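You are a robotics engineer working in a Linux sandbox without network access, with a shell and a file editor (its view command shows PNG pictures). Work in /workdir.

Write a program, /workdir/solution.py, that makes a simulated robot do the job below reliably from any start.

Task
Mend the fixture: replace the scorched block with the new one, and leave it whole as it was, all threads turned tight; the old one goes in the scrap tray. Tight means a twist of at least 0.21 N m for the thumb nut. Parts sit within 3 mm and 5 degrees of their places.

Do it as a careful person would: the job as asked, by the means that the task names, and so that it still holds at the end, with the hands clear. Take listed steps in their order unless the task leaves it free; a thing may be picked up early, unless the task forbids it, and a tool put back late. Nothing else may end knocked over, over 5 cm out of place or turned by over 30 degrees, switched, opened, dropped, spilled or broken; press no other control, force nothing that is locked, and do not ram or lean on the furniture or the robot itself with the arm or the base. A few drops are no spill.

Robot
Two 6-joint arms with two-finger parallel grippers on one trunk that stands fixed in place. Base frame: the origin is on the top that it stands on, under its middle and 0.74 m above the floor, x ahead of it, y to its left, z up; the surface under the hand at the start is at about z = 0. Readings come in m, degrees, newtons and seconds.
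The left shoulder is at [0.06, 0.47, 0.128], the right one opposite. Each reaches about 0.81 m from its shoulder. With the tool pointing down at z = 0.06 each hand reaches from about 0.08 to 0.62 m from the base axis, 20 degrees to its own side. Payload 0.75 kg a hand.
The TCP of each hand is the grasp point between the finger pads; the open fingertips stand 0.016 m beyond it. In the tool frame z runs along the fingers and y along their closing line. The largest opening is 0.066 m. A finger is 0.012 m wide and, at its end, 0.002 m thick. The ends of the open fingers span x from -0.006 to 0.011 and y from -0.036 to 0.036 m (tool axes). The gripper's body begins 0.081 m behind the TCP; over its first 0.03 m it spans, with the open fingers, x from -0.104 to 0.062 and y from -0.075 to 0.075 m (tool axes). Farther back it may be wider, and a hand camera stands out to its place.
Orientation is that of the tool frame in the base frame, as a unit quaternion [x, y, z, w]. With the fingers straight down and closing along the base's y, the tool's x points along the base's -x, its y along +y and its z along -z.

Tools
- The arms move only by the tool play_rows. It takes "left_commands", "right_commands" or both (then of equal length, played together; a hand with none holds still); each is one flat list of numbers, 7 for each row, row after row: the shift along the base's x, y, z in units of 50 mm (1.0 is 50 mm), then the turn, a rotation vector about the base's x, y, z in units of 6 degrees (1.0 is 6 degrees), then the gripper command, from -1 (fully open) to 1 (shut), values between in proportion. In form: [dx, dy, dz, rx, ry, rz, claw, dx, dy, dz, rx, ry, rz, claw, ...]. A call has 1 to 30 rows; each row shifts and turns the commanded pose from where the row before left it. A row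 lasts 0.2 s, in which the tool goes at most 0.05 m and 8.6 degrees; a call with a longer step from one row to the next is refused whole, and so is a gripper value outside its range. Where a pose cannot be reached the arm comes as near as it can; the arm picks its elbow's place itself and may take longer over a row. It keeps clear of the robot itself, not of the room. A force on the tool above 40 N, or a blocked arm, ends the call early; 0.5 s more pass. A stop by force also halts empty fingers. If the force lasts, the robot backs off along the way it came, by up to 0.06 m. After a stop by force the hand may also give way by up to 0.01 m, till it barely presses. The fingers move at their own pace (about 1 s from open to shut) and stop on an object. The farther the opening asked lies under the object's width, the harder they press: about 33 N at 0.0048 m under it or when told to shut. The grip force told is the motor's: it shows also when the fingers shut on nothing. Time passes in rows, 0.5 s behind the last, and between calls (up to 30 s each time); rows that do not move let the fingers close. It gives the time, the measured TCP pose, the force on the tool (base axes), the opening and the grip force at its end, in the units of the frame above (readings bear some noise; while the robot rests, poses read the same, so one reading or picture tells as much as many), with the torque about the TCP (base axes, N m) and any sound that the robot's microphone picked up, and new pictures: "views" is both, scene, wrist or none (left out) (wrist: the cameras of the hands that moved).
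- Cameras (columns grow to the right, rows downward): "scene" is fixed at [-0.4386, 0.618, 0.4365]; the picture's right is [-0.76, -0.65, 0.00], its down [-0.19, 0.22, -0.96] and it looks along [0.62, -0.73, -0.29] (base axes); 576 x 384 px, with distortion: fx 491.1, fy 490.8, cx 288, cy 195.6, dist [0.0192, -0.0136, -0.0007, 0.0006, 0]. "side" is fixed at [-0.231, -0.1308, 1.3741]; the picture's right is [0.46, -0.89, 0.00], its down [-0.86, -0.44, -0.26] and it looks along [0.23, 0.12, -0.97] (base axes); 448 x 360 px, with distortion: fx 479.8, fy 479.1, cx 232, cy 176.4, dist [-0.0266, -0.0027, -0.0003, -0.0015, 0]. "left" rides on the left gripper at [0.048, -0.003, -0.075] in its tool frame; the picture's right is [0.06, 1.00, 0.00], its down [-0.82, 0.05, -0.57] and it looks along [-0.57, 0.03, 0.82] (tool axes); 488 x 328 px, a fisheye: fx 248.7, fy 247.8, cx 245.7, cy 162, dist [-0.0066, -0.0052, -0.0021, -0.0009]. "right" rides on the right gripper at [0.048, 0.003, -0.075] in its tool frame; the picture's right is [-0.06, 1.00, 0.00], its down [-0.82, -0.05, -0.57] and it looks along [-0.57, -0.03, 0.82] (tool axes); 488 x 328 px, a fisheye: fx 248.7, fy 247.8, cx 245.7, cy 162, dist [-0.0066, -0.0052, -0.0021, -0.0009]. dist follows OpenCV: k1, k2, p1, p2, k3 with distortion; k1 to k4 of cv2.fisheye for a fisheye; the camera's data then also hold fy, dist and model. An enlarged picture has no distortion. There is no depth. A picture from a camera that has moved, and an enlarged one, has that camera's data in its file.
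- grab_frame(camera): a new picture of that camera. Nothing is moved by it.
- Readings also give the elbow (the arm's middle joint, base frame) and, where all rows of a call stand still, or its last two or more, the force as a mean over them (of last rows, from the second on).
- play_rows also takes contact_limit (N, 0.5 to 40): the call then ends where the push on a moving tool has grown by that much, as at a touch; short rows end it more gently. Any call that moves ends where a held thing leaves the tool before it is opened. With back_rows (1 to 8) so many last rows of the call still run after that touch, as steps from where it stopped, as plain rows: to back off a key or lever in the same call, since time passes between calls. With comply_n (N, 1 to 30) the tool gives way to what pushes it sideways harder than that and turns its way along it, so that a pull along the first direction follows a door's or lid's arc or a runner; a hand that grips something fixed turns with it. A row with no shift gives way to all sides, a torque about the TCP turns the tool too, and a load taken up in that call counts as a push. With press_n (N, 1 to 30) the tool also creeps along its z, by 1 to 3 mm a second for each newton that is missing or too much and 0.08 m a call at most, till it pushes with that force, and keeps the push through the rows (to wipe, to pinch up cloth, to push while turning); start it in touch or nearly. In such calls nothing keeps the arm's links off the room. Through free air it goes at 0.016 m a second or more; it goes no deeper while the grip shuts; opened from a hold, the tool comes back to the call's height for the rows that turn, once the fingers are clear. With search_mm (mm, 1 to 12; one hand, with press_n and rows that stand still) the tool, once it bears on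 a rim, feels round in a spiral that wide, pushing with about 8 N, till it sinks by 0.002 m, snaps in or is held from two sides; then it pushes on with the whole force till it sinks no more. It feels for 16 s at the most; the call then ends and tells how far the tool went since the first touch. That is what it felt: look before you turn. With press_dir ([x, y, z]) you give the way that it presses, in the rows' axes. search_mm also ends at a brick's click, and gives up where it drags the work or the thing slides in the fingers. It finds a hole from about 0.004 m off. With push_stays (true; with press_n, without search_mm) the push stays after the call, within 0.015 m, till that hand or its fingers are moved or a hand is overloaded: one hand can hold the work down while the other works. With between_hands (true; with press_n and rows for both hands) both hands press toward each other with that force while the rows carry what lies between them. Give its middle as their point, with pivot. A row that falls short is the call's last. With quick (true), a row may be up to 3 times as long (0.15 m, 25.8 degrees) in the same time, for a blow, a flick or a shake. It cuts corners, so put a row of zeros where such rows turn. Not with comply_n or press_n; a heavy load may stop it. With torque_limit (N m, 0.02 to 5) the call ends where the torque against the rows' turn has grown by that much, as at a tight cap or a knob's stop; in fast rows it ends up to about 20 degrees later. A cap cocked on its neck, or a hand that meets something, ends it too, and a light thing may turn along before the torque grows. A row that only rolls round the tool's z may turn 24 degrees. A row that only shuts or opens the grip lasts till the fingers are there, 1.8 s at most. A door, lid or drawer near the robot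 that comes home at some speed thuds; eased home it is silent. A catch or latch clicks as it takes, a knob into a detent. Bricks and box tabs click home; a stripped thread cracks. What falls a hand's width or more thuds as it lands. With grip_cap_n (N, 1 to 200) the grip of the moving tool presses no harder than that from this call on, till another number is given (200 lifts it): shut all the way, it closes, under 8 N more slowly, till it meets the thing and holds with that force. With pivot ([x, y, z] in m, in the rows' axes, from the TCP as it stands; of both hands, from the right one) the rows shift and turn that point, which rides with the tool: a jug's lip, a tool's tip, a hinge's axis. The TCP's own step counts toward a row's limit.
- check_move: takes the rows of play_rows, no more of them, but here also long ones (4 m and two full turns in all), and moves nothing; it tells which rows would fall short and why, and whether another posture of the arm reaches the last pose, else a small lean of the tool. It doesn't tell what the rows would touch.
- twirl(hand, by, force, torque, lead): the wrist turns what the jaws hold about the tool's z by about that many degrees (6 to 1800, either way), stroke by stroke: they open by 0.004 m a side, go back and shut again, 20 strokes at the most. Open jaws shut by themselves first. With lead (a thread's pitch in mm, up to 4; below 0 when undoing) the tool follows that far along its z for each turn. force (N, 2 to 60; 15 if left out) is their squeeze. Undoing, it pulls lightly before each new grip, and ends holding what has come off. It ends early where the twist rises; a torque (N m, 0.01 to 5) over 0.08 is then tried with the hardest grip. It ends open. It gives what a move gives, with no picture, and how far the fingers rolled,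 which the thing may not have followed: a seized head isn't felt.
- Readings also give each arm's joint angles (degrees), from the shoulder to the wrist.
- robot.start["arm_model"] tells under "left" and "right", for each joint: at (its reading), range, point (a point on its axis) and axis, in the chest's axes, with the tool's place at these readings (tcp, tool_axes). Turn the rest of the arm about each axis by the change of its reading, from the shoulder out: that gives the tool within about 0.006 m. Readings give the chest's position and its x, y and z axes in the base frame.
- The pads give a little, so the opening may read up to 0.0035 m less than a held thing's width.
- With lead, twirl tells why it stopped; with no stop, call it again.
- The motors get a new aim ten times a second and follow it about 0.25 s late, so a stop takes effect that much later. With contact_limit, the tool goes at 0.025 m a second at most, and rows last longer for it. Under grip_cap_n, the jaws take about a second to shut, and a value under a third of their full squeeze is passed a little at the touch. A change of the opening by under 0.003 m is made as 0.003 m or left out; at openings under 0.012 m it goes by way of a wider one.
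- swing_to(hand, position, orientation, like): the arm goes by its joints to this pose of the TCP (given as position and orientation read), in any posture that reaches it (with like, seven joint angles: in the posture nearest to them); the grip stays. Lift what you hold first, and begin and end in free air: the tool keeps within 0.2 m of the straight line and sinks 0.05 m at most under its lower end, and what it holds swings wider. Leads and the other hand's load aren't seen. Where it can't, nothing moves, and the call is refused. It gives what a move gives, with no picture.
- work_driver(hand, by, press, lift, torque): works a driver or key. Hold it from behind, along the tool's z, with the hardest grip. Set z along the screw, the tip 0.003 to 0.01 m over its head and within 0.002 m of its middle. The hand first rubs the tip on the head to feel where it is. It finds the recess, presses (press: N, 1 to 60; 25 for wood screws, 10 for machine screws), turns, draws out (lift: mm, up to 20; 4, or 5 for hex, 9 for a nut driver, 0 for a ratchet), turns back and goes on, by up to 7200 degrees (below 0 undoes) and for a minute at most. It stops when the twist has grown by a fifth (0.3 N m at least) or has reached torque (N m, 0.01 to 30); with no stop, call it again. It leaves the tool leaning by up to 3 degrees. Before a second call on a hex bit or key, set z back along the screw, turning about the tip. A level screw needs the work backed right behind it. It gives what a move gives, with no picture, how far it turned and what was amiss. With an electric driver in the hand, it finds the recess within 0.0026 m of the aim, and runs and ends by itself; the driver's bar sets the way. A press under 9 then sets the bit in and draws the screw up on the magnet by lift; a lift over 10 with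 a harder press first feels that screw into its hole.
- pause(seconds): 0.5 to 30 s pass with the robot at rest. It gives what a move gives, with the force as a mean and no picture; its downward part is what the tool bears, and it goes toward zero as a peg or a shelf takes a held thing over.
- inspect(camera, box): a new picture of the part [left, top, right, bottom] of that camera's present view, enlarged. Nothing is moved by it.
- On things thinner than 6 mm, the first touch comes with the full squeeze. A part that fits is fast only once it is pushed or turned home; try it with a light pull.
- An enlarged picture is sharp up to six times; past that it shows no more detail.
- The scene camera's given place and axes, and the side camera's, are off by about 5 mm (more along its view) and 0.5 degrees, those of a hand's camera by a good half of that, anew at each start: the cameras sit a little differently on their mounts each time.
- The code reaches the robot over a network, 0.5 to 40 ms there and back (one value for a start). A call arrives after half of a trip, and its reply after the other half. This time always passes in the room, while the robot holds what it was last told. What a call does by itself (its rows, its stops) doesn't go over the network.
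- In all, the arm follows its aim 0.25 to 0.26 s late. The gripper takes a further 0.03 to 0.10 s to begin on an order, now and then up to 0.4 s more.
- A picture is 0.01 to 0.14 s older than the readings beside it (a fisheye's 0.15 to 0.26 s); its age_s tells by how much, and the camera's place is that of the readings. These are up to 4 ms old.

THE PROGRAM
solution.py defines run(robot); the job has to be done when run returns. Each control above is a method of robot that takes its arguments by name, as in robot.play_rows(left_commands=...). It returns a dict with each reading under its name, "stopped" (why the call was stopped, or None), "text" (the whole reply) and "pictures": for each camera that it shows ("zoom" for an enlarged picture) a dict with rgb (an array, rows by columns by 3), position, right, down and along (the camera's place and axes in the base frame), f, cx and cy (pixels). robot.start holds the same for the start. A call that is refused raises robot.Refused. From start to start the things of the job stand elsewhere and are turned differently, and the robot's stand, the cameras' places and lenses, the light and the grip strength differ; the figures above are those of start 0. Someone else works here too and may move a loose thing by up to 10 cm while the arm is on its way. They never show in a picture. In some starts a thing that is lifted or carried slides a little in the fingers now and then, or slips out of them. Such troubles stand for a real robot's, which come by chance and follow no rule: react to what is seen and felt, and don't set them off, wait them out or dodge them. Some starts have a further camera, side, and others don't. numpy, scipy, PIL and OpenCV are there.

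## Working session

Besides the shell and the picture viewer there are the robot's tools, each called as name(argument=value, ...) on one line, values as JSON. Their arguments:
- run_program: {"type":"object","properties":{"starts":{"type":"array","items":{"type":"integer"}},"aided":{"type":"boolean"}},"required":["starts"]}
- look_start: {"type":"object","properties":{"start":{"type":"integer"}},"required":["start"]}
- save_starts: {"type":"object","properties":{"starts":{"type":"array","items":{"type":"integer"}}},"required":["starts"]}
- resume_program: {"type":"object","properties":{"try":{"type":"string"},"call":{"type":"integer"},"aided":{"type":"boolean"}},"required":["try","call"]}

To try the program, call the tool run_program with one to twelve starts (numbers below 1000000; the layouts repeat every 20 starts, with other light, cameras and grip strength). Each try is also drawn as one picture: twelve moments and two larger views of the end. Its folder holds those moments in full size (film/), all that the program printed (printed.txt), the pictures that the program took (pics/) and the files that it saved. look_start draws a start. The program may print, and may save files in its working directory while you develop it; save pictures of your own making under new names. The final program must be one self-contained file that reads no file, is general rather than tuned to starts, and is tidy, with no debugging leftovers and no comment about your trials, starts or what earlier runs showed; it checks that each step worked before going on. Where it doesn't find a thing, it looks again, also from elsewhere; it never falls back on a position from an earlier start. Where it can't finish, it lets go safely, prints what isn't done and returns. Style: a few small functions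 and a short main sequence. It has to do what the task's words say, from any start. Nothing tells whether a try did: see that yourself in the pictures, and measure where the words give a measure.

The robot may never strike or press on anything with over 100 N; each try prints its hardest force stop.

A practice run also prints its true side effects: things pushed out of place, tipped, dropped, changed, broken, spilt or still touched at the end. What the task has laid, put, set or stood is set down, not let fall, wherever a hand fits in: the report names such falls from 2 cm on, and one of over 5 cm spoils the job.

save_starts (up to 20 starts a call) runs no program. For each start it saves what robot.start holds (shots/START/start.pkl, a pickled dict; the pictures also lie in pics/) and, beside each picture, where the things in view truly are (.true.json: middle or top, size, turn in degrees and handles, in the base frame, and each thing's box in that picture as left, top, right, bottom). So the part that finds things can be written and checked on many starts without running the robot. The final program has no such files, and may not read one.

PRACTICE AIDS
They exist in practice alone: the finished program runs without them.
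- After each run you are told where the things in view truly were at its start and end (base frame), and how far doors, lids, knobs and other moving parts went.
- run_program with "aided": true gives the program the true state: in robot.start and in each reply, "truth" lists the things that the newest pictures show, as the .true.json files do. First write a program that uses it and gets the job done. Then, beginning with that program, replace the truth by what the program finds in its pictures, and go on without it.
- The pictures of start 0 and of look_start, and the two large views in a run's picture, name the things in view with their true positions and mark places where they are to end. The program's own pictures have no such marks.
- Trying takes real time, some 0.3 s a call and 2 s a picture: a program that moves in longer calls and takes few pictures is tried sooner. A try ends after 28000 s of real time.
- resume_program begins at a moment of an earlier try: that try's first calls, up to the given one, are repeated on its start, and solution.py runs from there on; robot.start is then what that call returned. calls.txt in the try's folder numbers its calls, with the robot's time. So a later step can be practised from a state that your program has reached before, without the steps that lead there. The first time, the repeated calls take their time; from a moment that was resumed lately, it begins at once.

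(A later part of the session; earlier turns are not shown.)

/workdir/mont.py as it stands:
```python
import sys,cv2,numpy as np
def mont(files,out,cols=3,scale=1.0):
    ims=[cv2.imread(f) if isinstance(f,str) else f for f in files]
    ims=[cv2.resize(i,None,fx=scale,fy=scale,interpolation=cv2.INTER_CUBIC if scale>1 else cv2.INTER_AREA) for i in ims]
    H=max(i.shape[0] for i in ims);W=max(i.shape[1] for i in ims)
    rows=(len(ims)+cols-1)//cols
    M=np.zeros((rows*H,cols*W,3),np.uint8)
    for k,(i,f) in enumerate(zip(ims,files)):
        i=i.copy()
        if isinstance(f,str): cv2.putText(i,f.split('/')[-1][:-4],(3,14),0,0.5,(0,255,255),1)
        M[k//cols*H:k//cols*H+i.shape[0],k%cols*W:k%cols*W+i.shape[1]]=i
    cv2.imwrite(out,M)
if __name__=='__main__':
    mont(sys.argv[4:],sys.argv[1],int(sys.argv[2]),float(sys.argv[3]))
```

```bash
cd /workdir && cat p/e_job.py p/z_dev.py
```

```text
# ---------------------------------------------------------------- finding things

def spot(hand, part, shape):
    """Search the hand's present view for the shape. Gives its pose as seen, or None."""
    view = hand.view()
    screens = hand.fingers() + bodies(p for p in hand.parts if p is not part)
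    turns = [yaw(a) for a in ([0] if part.round else range(-90, 90, 15))]
    for T in likely_places(view, shape, part.size, turns, screens):
        D, match = fit(view, [(s, T @ S) for s, S in shape], screens, T[:3, 3],
                       spread(8, 8, 2.5, 0 if part.round else 6))
        note(' spot', part.name, '%.2f' % match, mm((D @ T)[:3, 3]), round(heading(D @ T))); show(hand, view)  #D
        if match > .5:
            return D @ T


def seek(hand, part, shape=None):
    """Search for a thing from each of the hand's lookouts in turn."""
    for lookout in hand.lookouts:
        hand.travel(lookout)
        T = spot(hand, part, shape or [(part.solids, np.eye(4))])
        if T is not None:
            return T
    raise Mishap(f"the {part.name} is not to be found")


def find_fixture(hands):
    """The fixture's pose, from where both hands see themselves to be next to it."""
    fixture, seen, read = Part("fixture"), [], []
    shape = [(SHAPES[name], pose([0, y * MM, z * MM])) for name, y, z in [("fixture", 0, 0)] + STACK]
    for hand in hands:
        seen.append(inv(seek(hand, fixture, shape)) @ hand.T)
        read.append((hand.T[:3, 3], hand.q))
        hand.travel(hand.lookouts[0])
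    a, b = (seen[0] - seen[1])[:3, 3], read[0][0] - read[1][0]
    R = turn([0, 0, np.arctan2(b[1], b[0]) - np.arctan2(a[1], a[0])])
    T = flat(pose((read[0][0] + read[1][0] - R @ (seen[0] + seen[1])[:3, 3]) / 2, R))
    for hand, S, (_, q) in zip(hands, seen, read):
        hand.offsets = hand.inverse(T @ S, q) - q
        note('fixture', mm(T[:3, 3]), heading(T), np.degrees(hand.offsets))  #D
    return T


def sight(hand, part, doubt):
    """Look at a part on the table where it is expected; its standing level corrects the hand."""
    view = hand.view()
    T, match = hand.measure(view, part, spread(3, 2, .7, 0 if part.round else 2) * doubt)
    if match > .5:
        part.T = flat(T)
        hand.correct(part.T @ inv(T), view)
    return match > .5


def free_place(hand, part):
    """A place on the hand's side of the table with room for the part, the fingers and the hand."""
    ring = np.array([yaw(a)[0] for a in range(0, 360, 10)])
    taken = np.vstack([carry(p.T, p.points) for p in hand.parts if p.T is not None and p is not part]
                      + [.05 * ring, .03 * ring + [-.01, 0, .1], .11 * ring + hand.points[0] * [1, 1, 0]])
    middle = hand.parts[0].T[:3, 3]
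    places = grid(np.arange(-.07, middle[0] + .04, .01), hand.side * np.arange(.08, .32, .01))
    high = taken[:, 2:] > .08
    room = np.where(high, [.06, .07], [part.width / 2 + .025, part.size[1] + .005])
    apart = np.abs((taken + high * [0, .02 * hand.side, 0] - places[:, None])[..., :2]) - room
    merit = np.minimum(apart.max(2).min(1), .035) - .03 * norm(places - middle, axis=1)
    note('free_place', mm(places[merit.argmax()]), merit.max())  #D
    return pose(places[merit.argmax()])


# ---------------------------------------------------------------- handling parts

def gate(hand, part):
    """Where a part comes to and leaves the fixture: over its seat, or a block beside the posts."""
    aside = np.array([-.05, .014 * hand.side, 0]) * ("block" in part.name)
    return at_height(part.seat @ pose(aside), CLEAR)


def reach_mounted(hand, part):
    hand.travel(hand.gripping(part, gate(hand, part)))
    hand.look(3)
    goal = hand.gripping(part, part.T)
    hand.glide(raised(goal, .025), .02)
    hand.look()
    hand.settle(goal, 2 * MM)
    hand.look()
    hand.settle(goal)


def best_end(hand, part):
    """A block may be gripped from either end: keep the hand's tail off the posts and the leaflet."""
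    def cost(T):
        tail = carry(hand.gripping(part, T), np.array([-.07, 0, 0]))
        post = min(norm((carry(hand.parts[0].T, np.array([0, s * POST * MM, 0])) - tail)[:2]) for s in SIDES)
        wrist = 60 - 90 + hand.side * heading(T)
        return abs(heading(T)) / 1000 + tail[0] - 5 * min(post, .08) + (abs(wrist) > 150)
    return min((part.T, part.T @ pose(axes=yaw(180))), key=cost)


def reach_lying(hand, part):
    for _ in range(4):
        if part.T is None:
            part.T = flat(seek(hand, part))
        if "block" in part.name:
            part.T = best_end(hand, part)
        hand.travel(hand.gripping(part, raised(part.T, CLEAR)))
        for height, doubt in ((.08, 3), (.025, 1)):
            hand.glide(hand.gripping(part, raised(part.T, height)), .02)
            if not sight(hand, part, doubt):
                part.T = None
                break
        else:
            return hand.settle(hand.gripping(part, part.T), 1.2 * MM)
    raise Mishap(f"the {part.name} does not stay where it was seen")


def unscrew(hand, nut):
    """Turn the nut back, stroke by stroke, until a light pull lifts it."""
    for stroke in range(1, 15):
        hand.grip(nut.width + .013)
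        hand.roll(-155)
        regrip(hand, nut)
        hand.roll(155)
        nut.T = raised(nut.seat, min(stroke * PITCH * 310 / 360, THREAD))
        note('stroke', stroke, hand.width, hand.twist, mm(hand.T[:3, 3] - nut.seat[:3, 3]))  #D
        if (nut.T - nut.seat)[2, 3] > THREAD - .3 * PITCH and all(
                hand.glide(raised(hand.T, 6 * MM), learn=0)[2] > -3 * MM for _ in range(2)):
            return
    raise Mishap("a nut does not come off")


def regrip(hand, nut):
    """Centre the open fingers on the nut as the wrist stands, and shut them."""
    hand.settle(pose(raised(nut.T, nut.hold)[:3, 3], yaw(heading(hand.T) + 180) @ DOWN), 1.5 * MM)
    hand.grip(0)
    if abs(hand.width - nut.width) > 4 * MM:
        raise Mishap("the fingers have missed the nut")


def pick(hand, part):
    """Take a part from the fixture or from the table and lift it clear."""
    hand.claw = float(max(-1, 1 - (part.width + .022) / .033))
    mounted = part.mounted
    (reach_mounted if mounted else reach_lying)(hand, part)
    hand.grasp = inv(hand.gripping(part, np.eye(4)))
    if mounted and part.name == "nut":
        unscrew(hand, part)
    hand.grip(0)
    if abs(hand.width - part.width) > 4 * MM:
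        raise Mishap(f"the fingers have missed the {part.name}")
    hand.held, part.mounted = part, False
    if mounted and "block" in part.name:
        hand.glide(raised(hand.T, .018), .008)
        hand.glide(hand.bringing(gate(hand, part)), .015)
    else:
        hand.glide(at_height(hand.T, CLEAR + part.hold), .008 if mounted else .02)
    if mounted and part.name == "nut":
        hand.roll(-20 * hand.side)
    hand.check_grasp(hand.view())


def set_down(hand, part, place):
    """Stand the held part at a place, feeling for the surface."""
    hand.travel(hand.bringing(at_height(place, CLEAR)))
    hand.glide(hand.bringing(raised(place, .025)), .02)
    hand.check_grasp(hand.view())
    if hand.lower(hand.bringing(place), .012) > .014:
        raise Mishap(f"something is in the way of the {part.name}")
    hand.let_go()
    hand.glide(raised(hand.T, .05), .012)
    if not sight(hand, part, 1.5):
        note('NOT SEEN after set down')  #D
        part.T = flat(part.T)


def park(hand, part):
    set_down(hand, part, free_place(hand, part))


def scrap(hand, part):
    tray = next(p for p in hand.parts if p.name == "tray")
    across = (heading(tray.T) + 180) % 180 - 90
    set_down(hand, part, pose(raised(tray.T, 4 * MM)[:3, 3], yaw(across)))


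def enter(hand, part):
    """Start the held part on its posts or in its pocket, dabbing round the spot if it catches."""
    dabs = [np.zeros(3)] * 2 + [yaw(137.5 * k)[0] * MM * (.8 + .12 * k) for k in range(14)]
    for k, dab in enumerate(dabs):
        brink = pose(dab) @ at_height(part.seat, part.entry)
        if k % 3 < 2:
            hand.glide(hand.bringing(raised(brink, 4 * MM)), .01)
            hand.look()
        hand.settle(hand.bringing(raised(brink, 2.5 * MM)), .8 * MM)
        free = hand.load
        note('  dab', k, mm(dab), 'from', mm(gap(brink, hand.T @ hand.grasp)[:3]), np.degrees(gap(brink, hand.T @ hand.grasp)[3:]).round(1))  #D
        for depth in (1, 3.5, 6):
            hand.glide(hand.bringing(raised(brink, -depth * MM)), learn=0)
            if hand.load > max(free, 0) + 9:
                break
        if (hand.T @ hand.grasp)[2, 3] < part.entry - 3.2 * MM:
            note('ENTERED', part.name, k)  #D
            return
    raise Mishap(f"the {part.name} does not go on")


def mount(hand, part):
    """Put the held part in its place on the fixture, and see that it sits there."""
    hand.travel(hand.bringing(gate(hand, part)))
    hand.look(3)
    hand.glide(hand.bringing(at_height(part.seat, part.entry + .012)), .015)
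    hand.look()
    enter(hand, part)
    rest = raised(part.seat, THREAD * (part.name == "nut"))
    above = hand.lower(hand.bringing(rest), 4 * MM)
    note('LOWERED', part.name, mm(above))  #D
    if above > 4 * MM:
        raise Mishap(f"the {part.name} sticks above its seat")
    hand.let_go()
    part.T, part.mounted = rest, True
    hand.glide(raised(hand.T, .025), .012)
    T, match = hand.measure(hand.look(), part, spread(1, 2, 1, 0 if part.round else 1))
    note('SEATED', part.name, mm(gap(part.seat, T)[:3]), '%.2f' % match)  #D
    if part.name == "nut":
        tighten(hand, part)


def tighten(hand, nut):
    checkpoint('tighten', hand, nut)  #D
    for stroke in range(1, 12):
        hand.grip(nut.width + .013)
        hand.roll(155)
        T, match = hand.measure(hand.look(), nut, spread(.5, 2, .5, 0))
        nut.T = at_height(nut.seat, T[2, 3])
        regrip(hand, nut)
        near = (nut.T - nut.seat)[2, 3] < 2.2 * MM
        stopped = hand.roll(-155, 6 if near else 23, torque_limit=.15)
        note('stroke', stroke, mm((nut.T - nut.seat)[2, 3]), hand.width, hand.twist, mm(hand.T[:3, 3] - nut.seat[:3, 3]), stopped, np.degrees(hand.q[5]))  #D
        if stopped:
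            for _ in range(20):
                hand.play([hand.command @ pose(axes=yaw(1.5))])
                note('   snug', np.degrees(hand.q[5]).round(1), hand.o[hand.name + '_torque'], hand.width, extra(hand.o))  #D
                if abs(hand.twist) > .38:
                    return hand.let_go()
    raise Mishap("a nut does not get tight")


def transfer(hands, hand, part, put):
    """Move a part with one hand while the other keeps out of the way."""
    checkpoint('transfer', hands, hand, part, put)  #D
    for other in hands:
        if other is not hand and norm((other.T - other.lookouts[0])[:3, 3]) > .04:
            other.travel(other.lookouts[0])
    pick(hand, part)
    checkpoint(put.__name__, hand, part)  #D
    put(hand, part)


# ---------------------------------------------------------------- the job

def mend(hands, parts):
    left, right = hands
    for hand in hands:
        hand.calibrate()
    place = find_fixture(hands)
    old, *stack = [Part(name, place @ pose([0, y * MM, z * MM]), True) for name, y, z in STACK]
    new, tray = Part("new block", old.seat), Part("tray")
    parts += [Part("fixture", place, True), old, *stack, new, tray]
    new.T, tray.T = flat(seek(left, new)), flat(seek(right, tray))

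    def nearer(part):
        post = (part.seat - place)[1, 3]
        return left if (post if part.round else place[1, 3] + .015) > 0 else right

    for part in reversed(stack):
        transfer(hands, nearer(part), part, park)
    transfer(hands, right, old, scrap)
    transfer(hands, left, new, mount)
    for part in stack:
        transfer(hands, nearer(part), part, mount)


def run(robot):
    parts = []
    hands = [Hand(robot, name, parts) for name in ("left", "right")]
    STATE.update(hands=hands)  #D
    try:
        mend(hands, parts)
    except Mishap as trouble:
        print("Not done:", trouble)
        note('FAILED', trouble)  #D
    for hand in hands:
        hand.travel(hand.lookouts[0])


# ======================= development harness
import pickle, time, traceback, base64, zlib, io, sys
np.set_printoptions(precision=2, suppress=True, linewidth=200)
OUT = open('out.txt', 'w'); STATE = {}
def mm(v): return (np.asarray(v) * 1000).round(1)
def note(*a): r = STATE['robot']; print('%4d %5.0f' % (r.n, r.t), *a, file=OUT, flush=True)
def extra(o): return ' ; '.join(l for l in o['text'].split('\n') if not l.startswith(('left', 'right', 'chest', 't:', 'truth')))[:300]
class Log:
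    def __init__(s, robot): s.r = robot; s.start = robot.start; s.Refused = robot.Refused; s.log = []; s.n = 0; s.t = 0
    def __getattr__(s, name):
        def f(**k):
            o = getattr(s.r, name)(**k); s.n += 1; s.t = o.get('t', s.t)
            c = dict(o)
            if c.get('pictures'): c['pictures'] = {a: dict(p, rgb=cv2.imencode('.jpg', p['rgb'][:, :, ::-1], [1, 96, cv2.IMWRITE_JPEG_SAMPLING_FACTOR, cv2.IMWRITE_JPEG_SAMPLING_FACTOR_444])[1]) for a, p in c['pictures'].items()}
            s.log.append((name, dict(k, n=s.n), c))
            if name != 'inspect' and extra(o) and not o['stopped']: note('TEXT', extra(o))
            return o
        return f
def show(hand, view, D=None):
    im = np.clip(view.image[:, :, ::-1], 0, 255).astype('u1').copy()
    for uv, res, w in getattr(view, 'last', []):
        for p, r, ww in zip(uv, res, w):
            cv2.circle(im, tuple(int(x) for x in np.round(p * 8)), 5, (0, 255, 0) if ww > 0 and abs(r) < 1 else (0, 0, 255), -1, cv2.LINE_AA, 3)
    r = STATE['robot']; cv2.imwrite('d%04d.jpg' % r.n, im)
    r.log.append(('show', dict(n=r.n, hand=hand.name, cam=view.T, T=hand.T, q=hand.q, D=D, gain=hand.gain, width=hand.width, held=hand.held and hand.held.name, parts=[(p.name, p.T, p.mounted) for p in hand.parts]), None))
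def checkpoint(name, *args):
    hands = STATE['hands']; parts = hands[0].parts; r = STATE['robot']
    note('=====', name, *[getattr(a, 'name', getattr(a, '__name__', '')) for a in args])
    r.log.append(('check', dict(n=r.n, name=name, hands=[{k: parts.index(v) if isinstance(v, Part) else v for k, v in h.__dict__.items() if k not in ('robot', 'parts', 'o')} for h in hands],
                                parts=[{k: v for k, v in p.__dict__.items() if k not in ('solids', 'points')} for p in parts]), None))
def restore(robot, c):
    parts = []
    for d in c['parts']: p = Part(d['name']); keep = {k: getattr(p, k) for k in ('width', 'hold', 'entry', 'size')}; p.__dict__.update(d, **keep); parts.append(p)
    hands = []
    for d in c['hands']:
        h = Hand.__new__(Hand); h.__dict__.update(d, robot=robot, parts=parts, o=robot.start); h.held = None if h.held is None else parts[h.held]; hands.append(h)
    STATE['hands'] = hands; robot.n = c['n']
    return hands, parts
_run = run
def run(robot):
    robot = STATE['robot'] = Log(robot); t0 = time.time()
    try:
        if 'CHECK' in globals(): resume(*restore(robot, pickle.loads(zlib.decompress(base64.b64decode(CHECK)))))
        else: _run(robot)
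    except Exception:
        note(traceback.format_exc()); print('CRASH', traceback.format_exc()[-300:])
    finally:
        pickle.dump(({k: v for k, v in robot.start.items() if k != 'pictures'}, robot.log), open('log.pkl', 'wb'))
        print('real %.0f s' % (time.time() - t0))
```

```bash
cd /workdir && ls runs && ls runs/009_start0 | head -20 && grep -v "glide\|cand" runs/009_start0/out.txt | tail -120 | cut -c1-170
```

```text
002_start5
003_start5
004_start14
004_start5
005_start5
006_start18
007_start0
007_start1
007_start2
007_start3
007_start4
007_start5
008_start0
008_start1
009_start0
009_start1
009_start9
calls.txt
d0002.jpg
d0004.jpg
d0006.jpg
d0009.jpg
d0012.jpg
d0014.jpg
d0016.jpg
d0018.jpg
d0021.jpg
d0074.jpg
d0077.jpg
d0093.jpg
d0097.jpg
d0099.jpg
d0105.jpg
d0166.jpg
d0169.jpg
d0185.jpg
d0188.jpg
 445   516  look left 0.83 [ 0.5 -0.8 -0.3] [-0.1  0.2 -0.1]
 445   516  measure new block 0.89 moved [ 0. -0. -0.] [ 0.  -0.1  0. ] at [167.9  12.9  61.1]
 445   516    grasp [-1.4 -0.1 26.1] [0.1 0.6] 0.0452
 447   517  look left 0.84 [ 0.2 -0.4  0.5] [ 0.  -0.3  0. ]
 447   517  measure new block 0.89 moved [0. 0. 0.] [-0. -0. -0.] at [167.5  13.9  55.3]
 447   517    grasp [-1.3 -0.1 26.1] [0.1 0.5] 0.0452
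 449   519   dab 0 [0. 0. 0.] from [-0.5  0.   2.2] [ 0.  -0.1 -0.1]
 452   521 ENTERED new block 0
 454   522 LOWERED new block 1.5
 458   526  look left 0.90 [ 0.   0.7 -1.2] [-0.1  0.2 -0. ]
 458   526  measure new block 1.00 moved [ 0.1 -0.3  0.3] [ 0.1 -0.1  0. ] at [168.1  15.1  45.3]
 458   526 SEATED new block [ 0.1 -0.3  0.3] 1.00
 458   526 ===== transfer  left plate mount
 462   532  measure plate 0.61 moved [ 0.7 -0.2 -7.1] [ 0.5 -0.8  0. ] at [ 19.6 277.5  -7.1]
 464   534  measure plate 0.56 moved [1.3 0.2 1.5] [-0.2 -0.4  0.2] at [ 20.9 277.8   1.5]
 469   540  measure plate 0.78 moved [-0.   0.1 -0.2] [-0.2  1.   0.2] at [ 21.1 275.9 156.3]
 469   540    grasp [ 0.1 -0.  17.2] [0.2 0.9] 0.0551
 469   540 ===== mount left plate
 471   542  look left 0.98 [-8.3 -2.7 -9.8] [ 1.  -1.3  0.6]
 471   542  measure plate 0.80 moved [0. 0. 0.] [ 0.1 -0.  -0. ] at [160.3  12.5 141.5]
 471   542    grasp [ 0.1 -0.  17.2] [0.1 0.9] 0.0551
 473   543  look left 0.96 [-2.5 -1.6 -3.7] [ 0.5 -0.4 -0.3]
 473   543  measure plate 0.79 moved [-0.   0.  -0.1] [-0.1  0.2  0. ] at [165.3  13.4 143.4]
 473   543    grasp [ 0.1 -0.1 17.2] [0.2 1.1] 0.0551
 475   544  look left 0.96 [1.8 0.3 4.1] [-0.3  0.3  0.1]
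 475   544  measure plate 0.78 moved [-0.  0. -0.] [-0.  0.  0.] at [168.6  14.9 144.4]
 475   544    grasp [ 0.1 -0.1 17.3] [0.2 1.1] 0.0551
 476   545   dab 0 [0. 0. 0.] from [ 0.4 -0.3  2.7] [-0.1 -0.1 -0.1]
 480   548  look left 0.87 [ 1.   0.9 -1.3] [-0.4 -0.1  0. ]
 480   548  measure plate 0.74 moved [0. 0. 0.] [0.7 0.  0. ] at [168.9  15.7 141.8]
 480   548    grasp [ 0.1 -0.1 17.2] [-0.4  1.2] 0.0551
 485   552   dab 1 [0. 0. 0.] from [-0.6 -0.3  1.5] [-0.  0. -0.]
 488   554 ENTERED plate 1
 497   562 LOWERED plate 0.0
 501   565  look left 0.76 [ 0.4 -1.2  0.2] [-0.3  0.6  0.1]
 501   565  measure plate 0.77 moved [ 0.2 -0.4  0.1] [-0.1  0.1 -0. ] at [168.1  15.1  67.1]
 501   565 SEATED plate [ 0.2 -0.4  0.1] 0.77
 501   565 ===== transfer  right sleeve mount
 506   574  measure sleeve 0.84 moved [-1.7  3.  -5. ] [ 0.1  0.3 -0. ] at [ -42.1 -295.1   -5. ]
 508   576  measure sleeve 0.97 moved [ 0.7 -0.3 -2.2] [-0.1  0.1 -0. ] at [ -41.4 -295.4   -2.2]
 516   584  measure sleeve 0.80 moved [-0.  -0.1 -2.3] [-0.2 -0.1  0. ] at [ -43.4 -292.5  160.1]
 516   584    grasp [ 0.2  0.  32.2] [-0.2  0.1] 0.0182
 516   584 ===== mount right sleeve
 518   586  look right 0.78 [ 0.4 -2.5  1.1] [-0.9  0.6  0. ]
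 518   586  measure sleeve 0.81 moved [-0.1  0.1 -0.7] [-0.7  0.2  0. ] at [170.8 -54.1 151.1]
 518   586    grasp [ 0.   0.1 33. ] [-0.9 -0.1] 0.0182
 520   587  look right 0.78 [ 2.4  0.5 -0.8] [-0.6  0.6 -0.2]
 520   587  measure sleeve 0.78 moved [0.1 0.  0. ] [ 0.3 -0.  -0. ] at [172.  -50.8 146.2]
 520   587    grasp [ 0.   0.  32.9] [-0.6 -0.1] 0.0182
 522   588  look right 0.77 [0.7 0.  3.4] [ 0.4 -0.1 -0.1]
 522   588  measure sleeve 0.82 moved [-0.  -0.1  0. ] [-0.2 -0.1 -0. ] at [170.4 -51.3 143.7]
 522   588    grasp [ 0.1  0.  32.9] [-0.8  0.1] 0.0182
 525   591   dab 0 [0. 0. 0.] from [-0.1 -0.2  1.7] [-0.1  0.1  0.1]
 528   593 ENTERED sleeve 0
 539   602 LOWERED sleeve 2.1
 543   605  look right 0.82 [-2.5 -1.3 -2.6] [ 0.6 -0.3  0.5]
 543   605  measure sleeve 0.94 moved [0.1 0.6 0.2] [ 0.6  0.1 -0. ] at [167.5 -51.9  75.2]
 543   605 SEATED sleeve [0.1 0.6 0.2] 0.94
 543   605 ===== transfer  left sleeve mount
 548   613  measure sleeve 0.78 moved [-1.7  0.5 -5.1] [-0.2  0.4  0. ] at [167.3 211.5  -5.1]
 550   615  measure sleeve 0.88 moved [0.4 0.6 0.6] [-0.3 -0.2  0. ] at [167.7 212.1   0.6]
 555   620  measure sleeve 0.75 moved [ 0.1 -0.5 -2.4] [0.6 0.3 0. ] at [168.6 210.1 154.6]
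 555   620    grasp [-0.5  0.1 32.4] [-0.6  0.3] 0.0182
 555   620 ===== mount left sleeve
 557   622  look left 0.78 [ 2.5  0.8 -3.3] [-0.4 -0.1  0.1]
 557   622  measure sleeve 0.81 moved [-0.  0.  0.] [-0.5 -0.2  0. ] at [171.7  83.7 152.1]
 557   622    grasp [-0.4  0.  32.4] [-0.1  0.1] 0.0182
 559   623  look left 0.78 [ 0.8 -0.6  0.5] [-0.1  0.1 -0.1]
 559   623  measure sleeve 0.84 moved [-0.  -0.1 -0.1] [ 0.  -0.1  0. ] at [170.   81.4 151.3]
 559   623    grasp [-0.5  0.  32.4] [-0.1  0. ] 0.0182
 561   624  look left 0.75 [-0.9 -0.8  1.4] [-0.2 -0.2  0.1]
 561   624  measure sleeve 0.74 moved [-0.   0.1  0.3] [-0.4 -0.  -0. ] at [167.8  81.9 145.9]
 561   624    grasp [-0.4  0.  32.1] [ 0.3 -0. ] 0.0182
 563   626   dab 0 [0. 0. 0.] from [ 0.2 -0.7  2.7] [-0.2 -0.1  0.2]
 566   628 ENTERED sleeve 0
 573   634 LOWERED sleeve 1.2
 577   637  look left 0.81 [-0.1 -0.5 -1.7] [ 0.4  0.2 -0.1]
 577   637  measure sleeve 0.99 moved [-0.2 -0.1  0.1] [-0.6  0.1 -0. ] at [168.2  83.3  75.1]
 577   637 SEATED sleeve [-0.2 -0.1  0.1] 0.99
 577   637 ===== transfer  left bridge mount
 581   643  measure bridge 0.99 moved [ 0.2 -0.6 -5.2] [-0.9  0.2  0.1] at [-51.4 178.9  -5.2]
 583   644  measure bridge 0.95 moved [ 0.5 -1.5  1. ] [ 0.2 -0.2  0.2] at [-50.9 177.4   1. ]
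 588   650  measure bridge 0.90 moved [ 0.6 -1.   0.5] [ 0.3 -0.9  0.2] at [-51.5 177.6 154.8]
 588   650    grasp [-1.   0.6 38.5] [-0.3 -0.8] 0.0355
 588   650 ===== mount left bridge
 590   653  look left 0.76 [ 1.5  5.9 -2.9] [-2.1  0.2  0.4]
 590   653  measure bridge 0.87 moved [-0.2  0.1  0.3] [ 0.   0.4 -0. ] at [171.2  19.8 153. ]
 590   653    grasp [-0.9  0.4 38.2] [-0.4 -0.5] 0.0355
 592   654  look left 0.73 [-0.1 -1.1  0.4] [0.1 0.1 0. ]
 592   654  measure bridge 0.87 moved [0.  0.  0.1] [-0.1  0.1  0. ] at [168.2  13.3 128.1]
 592   654    grasp [-0.9  0.4 38.1] [-0.3 -0.4] 0.0355
 594   656  look left 0.73 [-0.9 -0.5  0.9] [0.3 0.2 0.1]
 594   656  measure bridge 0.87 moved [-0.1 -0.   0. ] [-0.2  0.2  0. ] at [168.1  14.3 120.4]
 594   656    grasp [-1.   0.3 38.1] [-0.2 -0.3] 0.0355
 598   659   dab 0 [0. 0. 0.] from [ 0.3 -0.1  3.3] [-0.1 -0.  -0.2]
 601   661  look left 0.75 [ 0.4 -0.7 -1.1] [-0.2 -0.2 -0.2]
 601   661  measure bridge 0.87 moved [-0.2 -0.8  0.2] [-1.7  0.4 -0.1] at [168.5  13.7 117.6]
 601   661    grasp [-1.8  0.1 38. ] [1.5 0.1] 0.0355
 602   662   dab 1 [0. 0. 0.] from [ 0.1 -0.2  2.7] [-0.5  0.1  0. ]
 609   667   dab 2 [0.8 0.  0. ] from [0.  1.1 1.9] [0.3 0.  0.1]
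 613   669  look left 0.74 [ 1.1 -0.  -0.7] [-0.1 -0.   0.2]
 613   669  measure bridge 0.87 moved [-0.1 -0.9  0.2] [-1.9  0.2 -0.1] at [168.8  14.5 117.6]
 613   669    grasp [-2.7  0.  37.8] [3.5 0.2] 0.0355
 618   673   dab 3 [-0.7 -0.6  0. ] from [ 0.2 -1.2  2.6] [-0.2 -0.1  0. ]
 622   675  look left 0.76 [-0.4 -2.2 -0.1] [0.1 0.1 0.3]
 622   675  measure bridge 0.86 moved [ 0.1 -0.8  0.2] [-1.8 -0.2  0. ] at [166.5  13.4 117.1]
 622   675    grasp [-3.5  0.2 37.6] [5.2 0. ] 0.0355
 627   679   dab 4 [0.1 1.  0. ] from [-1.2 -0.2  2.9] [-0.2 -0.  -0.3]
 633   683   dab 5 [ 0.7 -0.9  0. ] from [-0.2  0.1  2.3] [-0.   0.1  0.2]
 637   686  look left 0.75 [ 0.6  1.5 -1.6] [ 0.2  0.1 -0.1]
 637   686  measure bridge 0.85 moved [-0.1 -0.9  0.1] [-1.8  0.2 -0.1] at [167.4  17.  117.9]
 637   686    grasp [-4.4  0.  37.3] [7.  0.2] 0.0355
 639   687   dab 6 [-1.3  0.2  0. ] from [ 0.4 -0.1  1.6] [ 0.  -0.1  0.2]
 644   690  look left 0.78 [-1.9  0.2 -2.4] [ 0.2  0.1 -0.1]
 644   690  measure bridge 0.84 moved [-0.  -0.7  0.1] [-1.4 -0.   0. ] at [166.9  16.5 118.8]
 644   690    grasp [-5.   0.  37.1] [8.5 0.2] 0.0355
 649   694   dab 7 [1.2 0.8 0. ] from [0.7 0.3 1.1] [ 0.  -0.1  0. ]
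 652   696 ENTERED bridge 7
 654   699 LOWERED bridge 9.8
 654   699 FAILED the bridge sticks above its seat
```

View /workdir/start0/pics/000_scene.png

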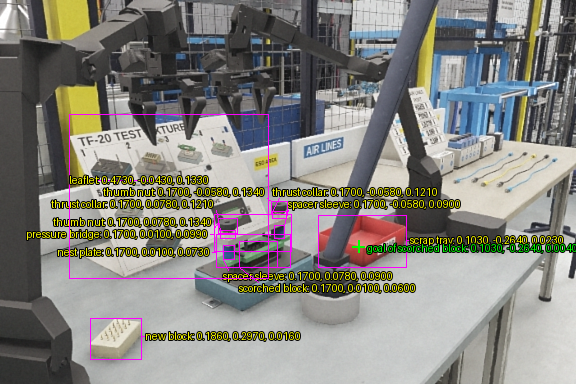

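```bash
cd /workdir && python3 mont.py tmp/m.png 3 1 runs/009_start0/d0590.jpg runs/009_start0/d0594.jpg runs/009_start0/d0601.jpg runs/009_start0/d0475.jpg runs/009_start0/d0561.jpg runs/009_start0/d0644.jpg && awk '$1>=588' runs/009_start0/out.txt | grep -v "grasp\|measure" | cut -c1-150
```

```text
 588   650 ===== mount left bridge
 589   653    glide [ 220.1 -161.8    3.2] miss [ 2.3 -0.5 -2.5] z 194.0 F [-1.7, 6.4, -4.3]
 590   653  look left 0.76 [ 1.5  5.9 -2.9] [-2.1  0.2  0.4]
 591   654    glide [ -3.9  -5.4 -25.2] miss [ 0.7 -1.2 -0.1] z 165.8 F [0.2, -1.4, 0.1]
 592   654  look left 0.73 [-0.1 -1.1  0.4] [0.1 0.1 0. ]
 593   656    glide [-0.6  2.2 -8.4] miss [ 1.2 -0.9 -0.2] z 157.7 F [2.5, -9.5, 1.1]
 594   656  look left 0.73 [-0.9 -0.5  0.9] [0.3 0.2 0.1]
 595   657    glide [-0.3  1.2 -2.2] miss [ 0.1 -1.1  1.9] z 158.2 F [2.6, -8.0, 1.2]
 596   658    glide [-0.1  1.1 -1.9] miss [-0.2 -0.9  1.4] z 157.7 F [2.1, -7.4, 3.2]
 597   658    glide [ 0.2  0.9 -1.4] miss [ 0.4 -0.8  0.6] z 156.9 F [-0.1, -1.5, 1.7]
 598   659    glide [-0.4  0.8 -0.6] miss [ 0.3 -0.   0.8] z 157.2 F [-1.1, 2.8, 0.4]
 598   659   dab 0 [0. 0. 0.] from [ 0.3 -0.1  3.3] [-0.1 -0.  -0.2]
 599   660    glide [-0.3  0.  -4.3] miss [0.3 0.1 3.5] z 156.3 F [-0.2, -1.2, 13.1]
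 600   661    glide [-0.3 -0.1  1.5] miss [ 0.2 -0.  -1.2] z 156.7 F [-0.2, 5.3, -1.4]
 601   661  look left 0.75 [ 0.4 -0.7 -1.1] [-0.2 -0.2 -0.2]
 602   662    glide [-0.6  0.4  0.6] miss [0.2 0.1 0.2] z 156.4 F [-1.4, 5.2, -0.9]
 602   662   dab 1 [0. 0. 0.] from [ 0.1 -0.2  2.7] [-0.5  0.1  0. ]
 603   662    glide [-0.2 -0.1 -3.7] miss [0.1 0.2 2.4] z 155.1 F [-0.6, 3.7, 4.4]
 604   663    glide [-0.1 -0.2 -4.9] miss [0.1 0.2 4.9] z 155.1 F [0.5, -2.4, 11.1]
 605   664    glide [ 0.7 -0.2  1.1] miss [-0.2  1.9 -0.7] z 155.5 F [-1.9, 6.3, -3.6]
 606   665    glide [ 0.2 -1.9  0.7] miss [ 0.3  2.1 -1.1] z 155.1 F [-1.9, 7.8, -2.4]
 607   665    glide [-0.3 -2.1  1.1] miss [ 0.3  1.6 -0.6] z 155.6 F [-1.6, 5.6, -1.9]
 608   666    glide [-0.3 -1.6  0.6] miss [ 0.9 -0.4 -0.6] z 155.6 F [-0.1, -0.8, -1.5]
 609   667    glide [-0.9  0.4  0.6] miss [ 0.   1.  -0.6] z 155.6 F [-1.4, 4.7, -2.5]
 609   667   dab 2 [0.8 0.  0. ] from [0.  1.1 1.9] [0.3 0.  0.1]
 610   668    glide [-0.  -1.  -2.9] miss [0.1 0.2 2.5] z 155.2 F [0.6, -4.1, 8.6]
 611   668    glide [-0.1 -0.2 -5. ] miss [ 0.2 -0.1  5. ] z 155.2 F [1.5, -0.5, 13.6]
 612   669    glide [-1.7 -0.5  2.5] miss [ 0.5  0.4 -1.6] z 156.1 F [-1.0, 7.6, -4.5]
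 613   669  look left 0.74 [ 1.1 -0.  -0.7] [-0.1 -0.   0.2]
 614   670    glide [-1.7 -0.8  0.6] miss [ 0.9 -0.6  0.8] z 156.9 F [-1.1, 6.1, -1.1]
 615   671    glide [-0.9  0.6 -0.8] miss [ 0.8 -0.6  0.9] z 157.0 F [2.0, -5.4, 2.5]
 616   672    glide [-0.8  0.6 -0.9] miss [ 0.5 -0.6  0.9] z 157.0 F [1.4, -2.6, -0.9]
 617   672    glide [-0.5  0.6 -0.9] miss [ 0.7 -0.9  0.7] z 156.8 F [1.8, -5.2, 3.6]
 618   673    glide [-0.7  0.9 -0.7] miss [ 0.2 -1.   0.1] z 156.2 F [2.8, -6.1, 1.0]
 618   673   dab 3 [-0.7 -0.6  0. ] from [ 0.2 -1.2  2.6] [-0.2 -0.1  0. ]
 619   674    glide [-0.2  1.  -3.6] miss [ 0.1 -0.9  1.9] z 154.4 F [2.5, -7.8, 7.1]
 620   674    glide [-0.1  0.9 -4.4] miss [ 0.2 -0.8  4.3] z 154.4 F [0.0, -1.5, 12.0]
 621   675    glide [0.6 2.4 3.2] miss [-1.2 -0.2 -2.6] z 155.0 F [0.3, -2.3, -2.5]
 622   675  look left 0.76 [-0.4 -2.2 -0.1] [0.1 0.1 0.3]
 623   676    glide [1.6 2.1 1.1] miss [-1.5 -0.1  0.3] z 156.2 F [-1.8, 6.6, -1.7]
 624   677    glide [ 1.5  0.1 -0.3] miss [-1.4 -0.1  0.3] z 156.2 F [-2.2, 5.6, -1.6]
 625   678    glide [ 1.4  0.1 -0.3] miss [-1.4 -0.1  0.3] z 156.2 F [-0.9, 3.6, -0.7]
 626   678    glide [ 1.4  0.1 -0.3] miss [-1.3 -0.1  0.4] z 156.3 F [-1.1, 6.4, -2.1]
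 627   679    glide [ 1.3  0.1 -0.4] miss [-1.3 -0.1  0.4] z 156.3 F [-1.4, 3.5, -1.5]
 627   679   dab 4 [0.1 1.  0. ] from [-1.2 -0.2  2.9] [-0.2 -0.  -0.3]
 628   680    glide [ 1.3  0.1 -3.9] miss [-0.8 -0.5  1.6] z 154.0 F [-0.4, -0.7, 4.9]
 629   681    glide [ 0.8  0.5 -4.1] miss [-0.8 -0.5  4.1] z 154.0 F [0.0, -4.0, 13.4]
 630   681    glide [ 1.4 -1.5  1.9] miss [-1.3  1.2 -1.4] z 154.5 F [-2.3, 5.9, -1.7]
 631   682    glide [ 1.3 -1.2  1.4] miss [-0.7  0.9 -0.7] z 155.2 F [-1.0, 7.1, -4.5]
 632   683    glide [ 0.7 -0.9  0.7] miss [ 0.4  0.8 -0.3] z 155.7 F [-2.1, 5.3, -3.7]
 633   683    glide [-0.4 -0.8  0.3] miss [-0.1  0.2 -0.2] z 155.7 F [0.1, -0.1, -0.7]
 633   683   dab 5 [ 0.7 -0.9  0. ] from [-0.2  0.1  2.3] [-0.   0.1  0.2]
 634   684    glide [ 0.1 -0.2 -3.3] miss [ 0.1 -0.6  2.1] z 154.5 F [0.4, -1.0, 0.9]
 635   685    glide [-0.1  0.6 -4.6] miss [ 0.1 -0.6  4.2] z 154.1 F [0.8, -3.8, 10.7]
 636   686    glide [-2.1  1.8  3.3] miss [ 0.4  0.3 -0.3] z 157.1 F [-0.3, 3.0, -3.8]
 637   686  look left 0.75 [ 0.6  1.5 -1.6] [ 0.2  0.1 -0.1]
 638   687    glide [-1.1 -2.1  0.3] miss [ 0.7 -0.2 -1. ] z 154.8 F [-2.1, 7.4, -2.5]
 639   687    glide [-0.7  0.2  1. ] miss [ 0.4 -0.2 -0.9] z 154.9 F [-0.3, 3.0, -4.3]
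 639   687   dab 6 [-1.3  0.2  0. ] from [ 0.4 -0.1  1.6] [ 0.  -0.1  0.2]
 640   688    glide [-0.4  0.2 -2.6] miss [ 0.8 -1.3  1.4] z 153.6 F [1.7, -5.8, 4.0]
 641   689    glide [-0.8  1.3 -3.9] miss [ 0.9 -1.   2.6] z 152.4 F [1.2, -7.0, 7.7]
 642   690    glide [-0.9  1.  -5.1] miss [ 1.  -1.   5.1] z 152.4 F [0.3, -2.1, 11.6]
 643   690    glide [1.5 1.5 4.9] miss [-0.2  0.5  1.3] z 158.6 F [-1.3, 7.4, -3.3]
 644   690  look left 0.78 [-1.9  0.2 -2.4] [ 0.2  0.1 -0.1]
 645   691    glide [ 2.1 -1.  -0.6] miss [ 0.2  0.1 -2.1] z 153.5 F [-1.3, 7.3, -3.9]
 646   692    glide [-0.2 -0.1  2.1] miss [ 0.5 -0.4 -2. ] z 153.7 F [1.4, -7.0, -2.0]
 647   693    glide [-0.5  0.4  2. ] miss [ 0.6 -0.2 -1.8] z 153.9 F [2.4, -8.6, -1.7]
 648   694    glide [-0.6  0.2  1.8] miss [ 0.7  0.1 -1.6] z 154.1 F [1.8, -5.9, -1.3]
 649   694    glide [-0.7 -0.1  1.6] miss [ 0.7  0.3 -1.4] z 154.2 F [-0.4, -0.3, -3.5]
 649   694   dab 7 [1.2 0.8 0. ] from [0.7 0.3 1.1] [ 0.  -0.1  0. ]
 650   695    glide [-0.7 -0.3 -2.1] miss [ 0.5 -0.9  1.3] z 153.5 F [0.7, -4.4, 0.9]
 651   696    glide [-0.5  0.9 -3.8] miss [ 0.3 -0.4  2.4] z 152.1 F [2.0, -4.8, 0.1]
 652   696    glide [-0.3  0.4 -4.9] miss [ 0.3  0.1 -0.1] z 147.1 F [1.3, -4.6, -0.2]
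 652   696 ENTERED bridge 7
 653   698    glide [ -1.5  -0.8 -15. ] miss [1.5 1.4 2.5] z 134.5 F [-0.2, 2.0, 2.5]
 654   699    glide [ -1.5  -1.4 -12. ] miss [1.5 1.7 5.8] z 128.3 F [-0.3, 3.4, 12.4]
 654   699 LOWERED bridge 9.8
 654   699 FAILED the bridge sticks above its seat
 655   700    glide [ 0.   0.  59.7] miss [-0.6  0.2  0.3] z 188.3 F [-0.6, 4.9, -4.7]
 656   703    glide [  1.3 333.2 111.7] miss [1.6 0.5 4.7] z 304.7 F [2.0, -1.9, 0.8]
 657   704    glide [-3.5 -0.7 -4.3] miss [3.3 0.6 6. ] z 306.0 F [1.3, 1.4, 3.4]
```

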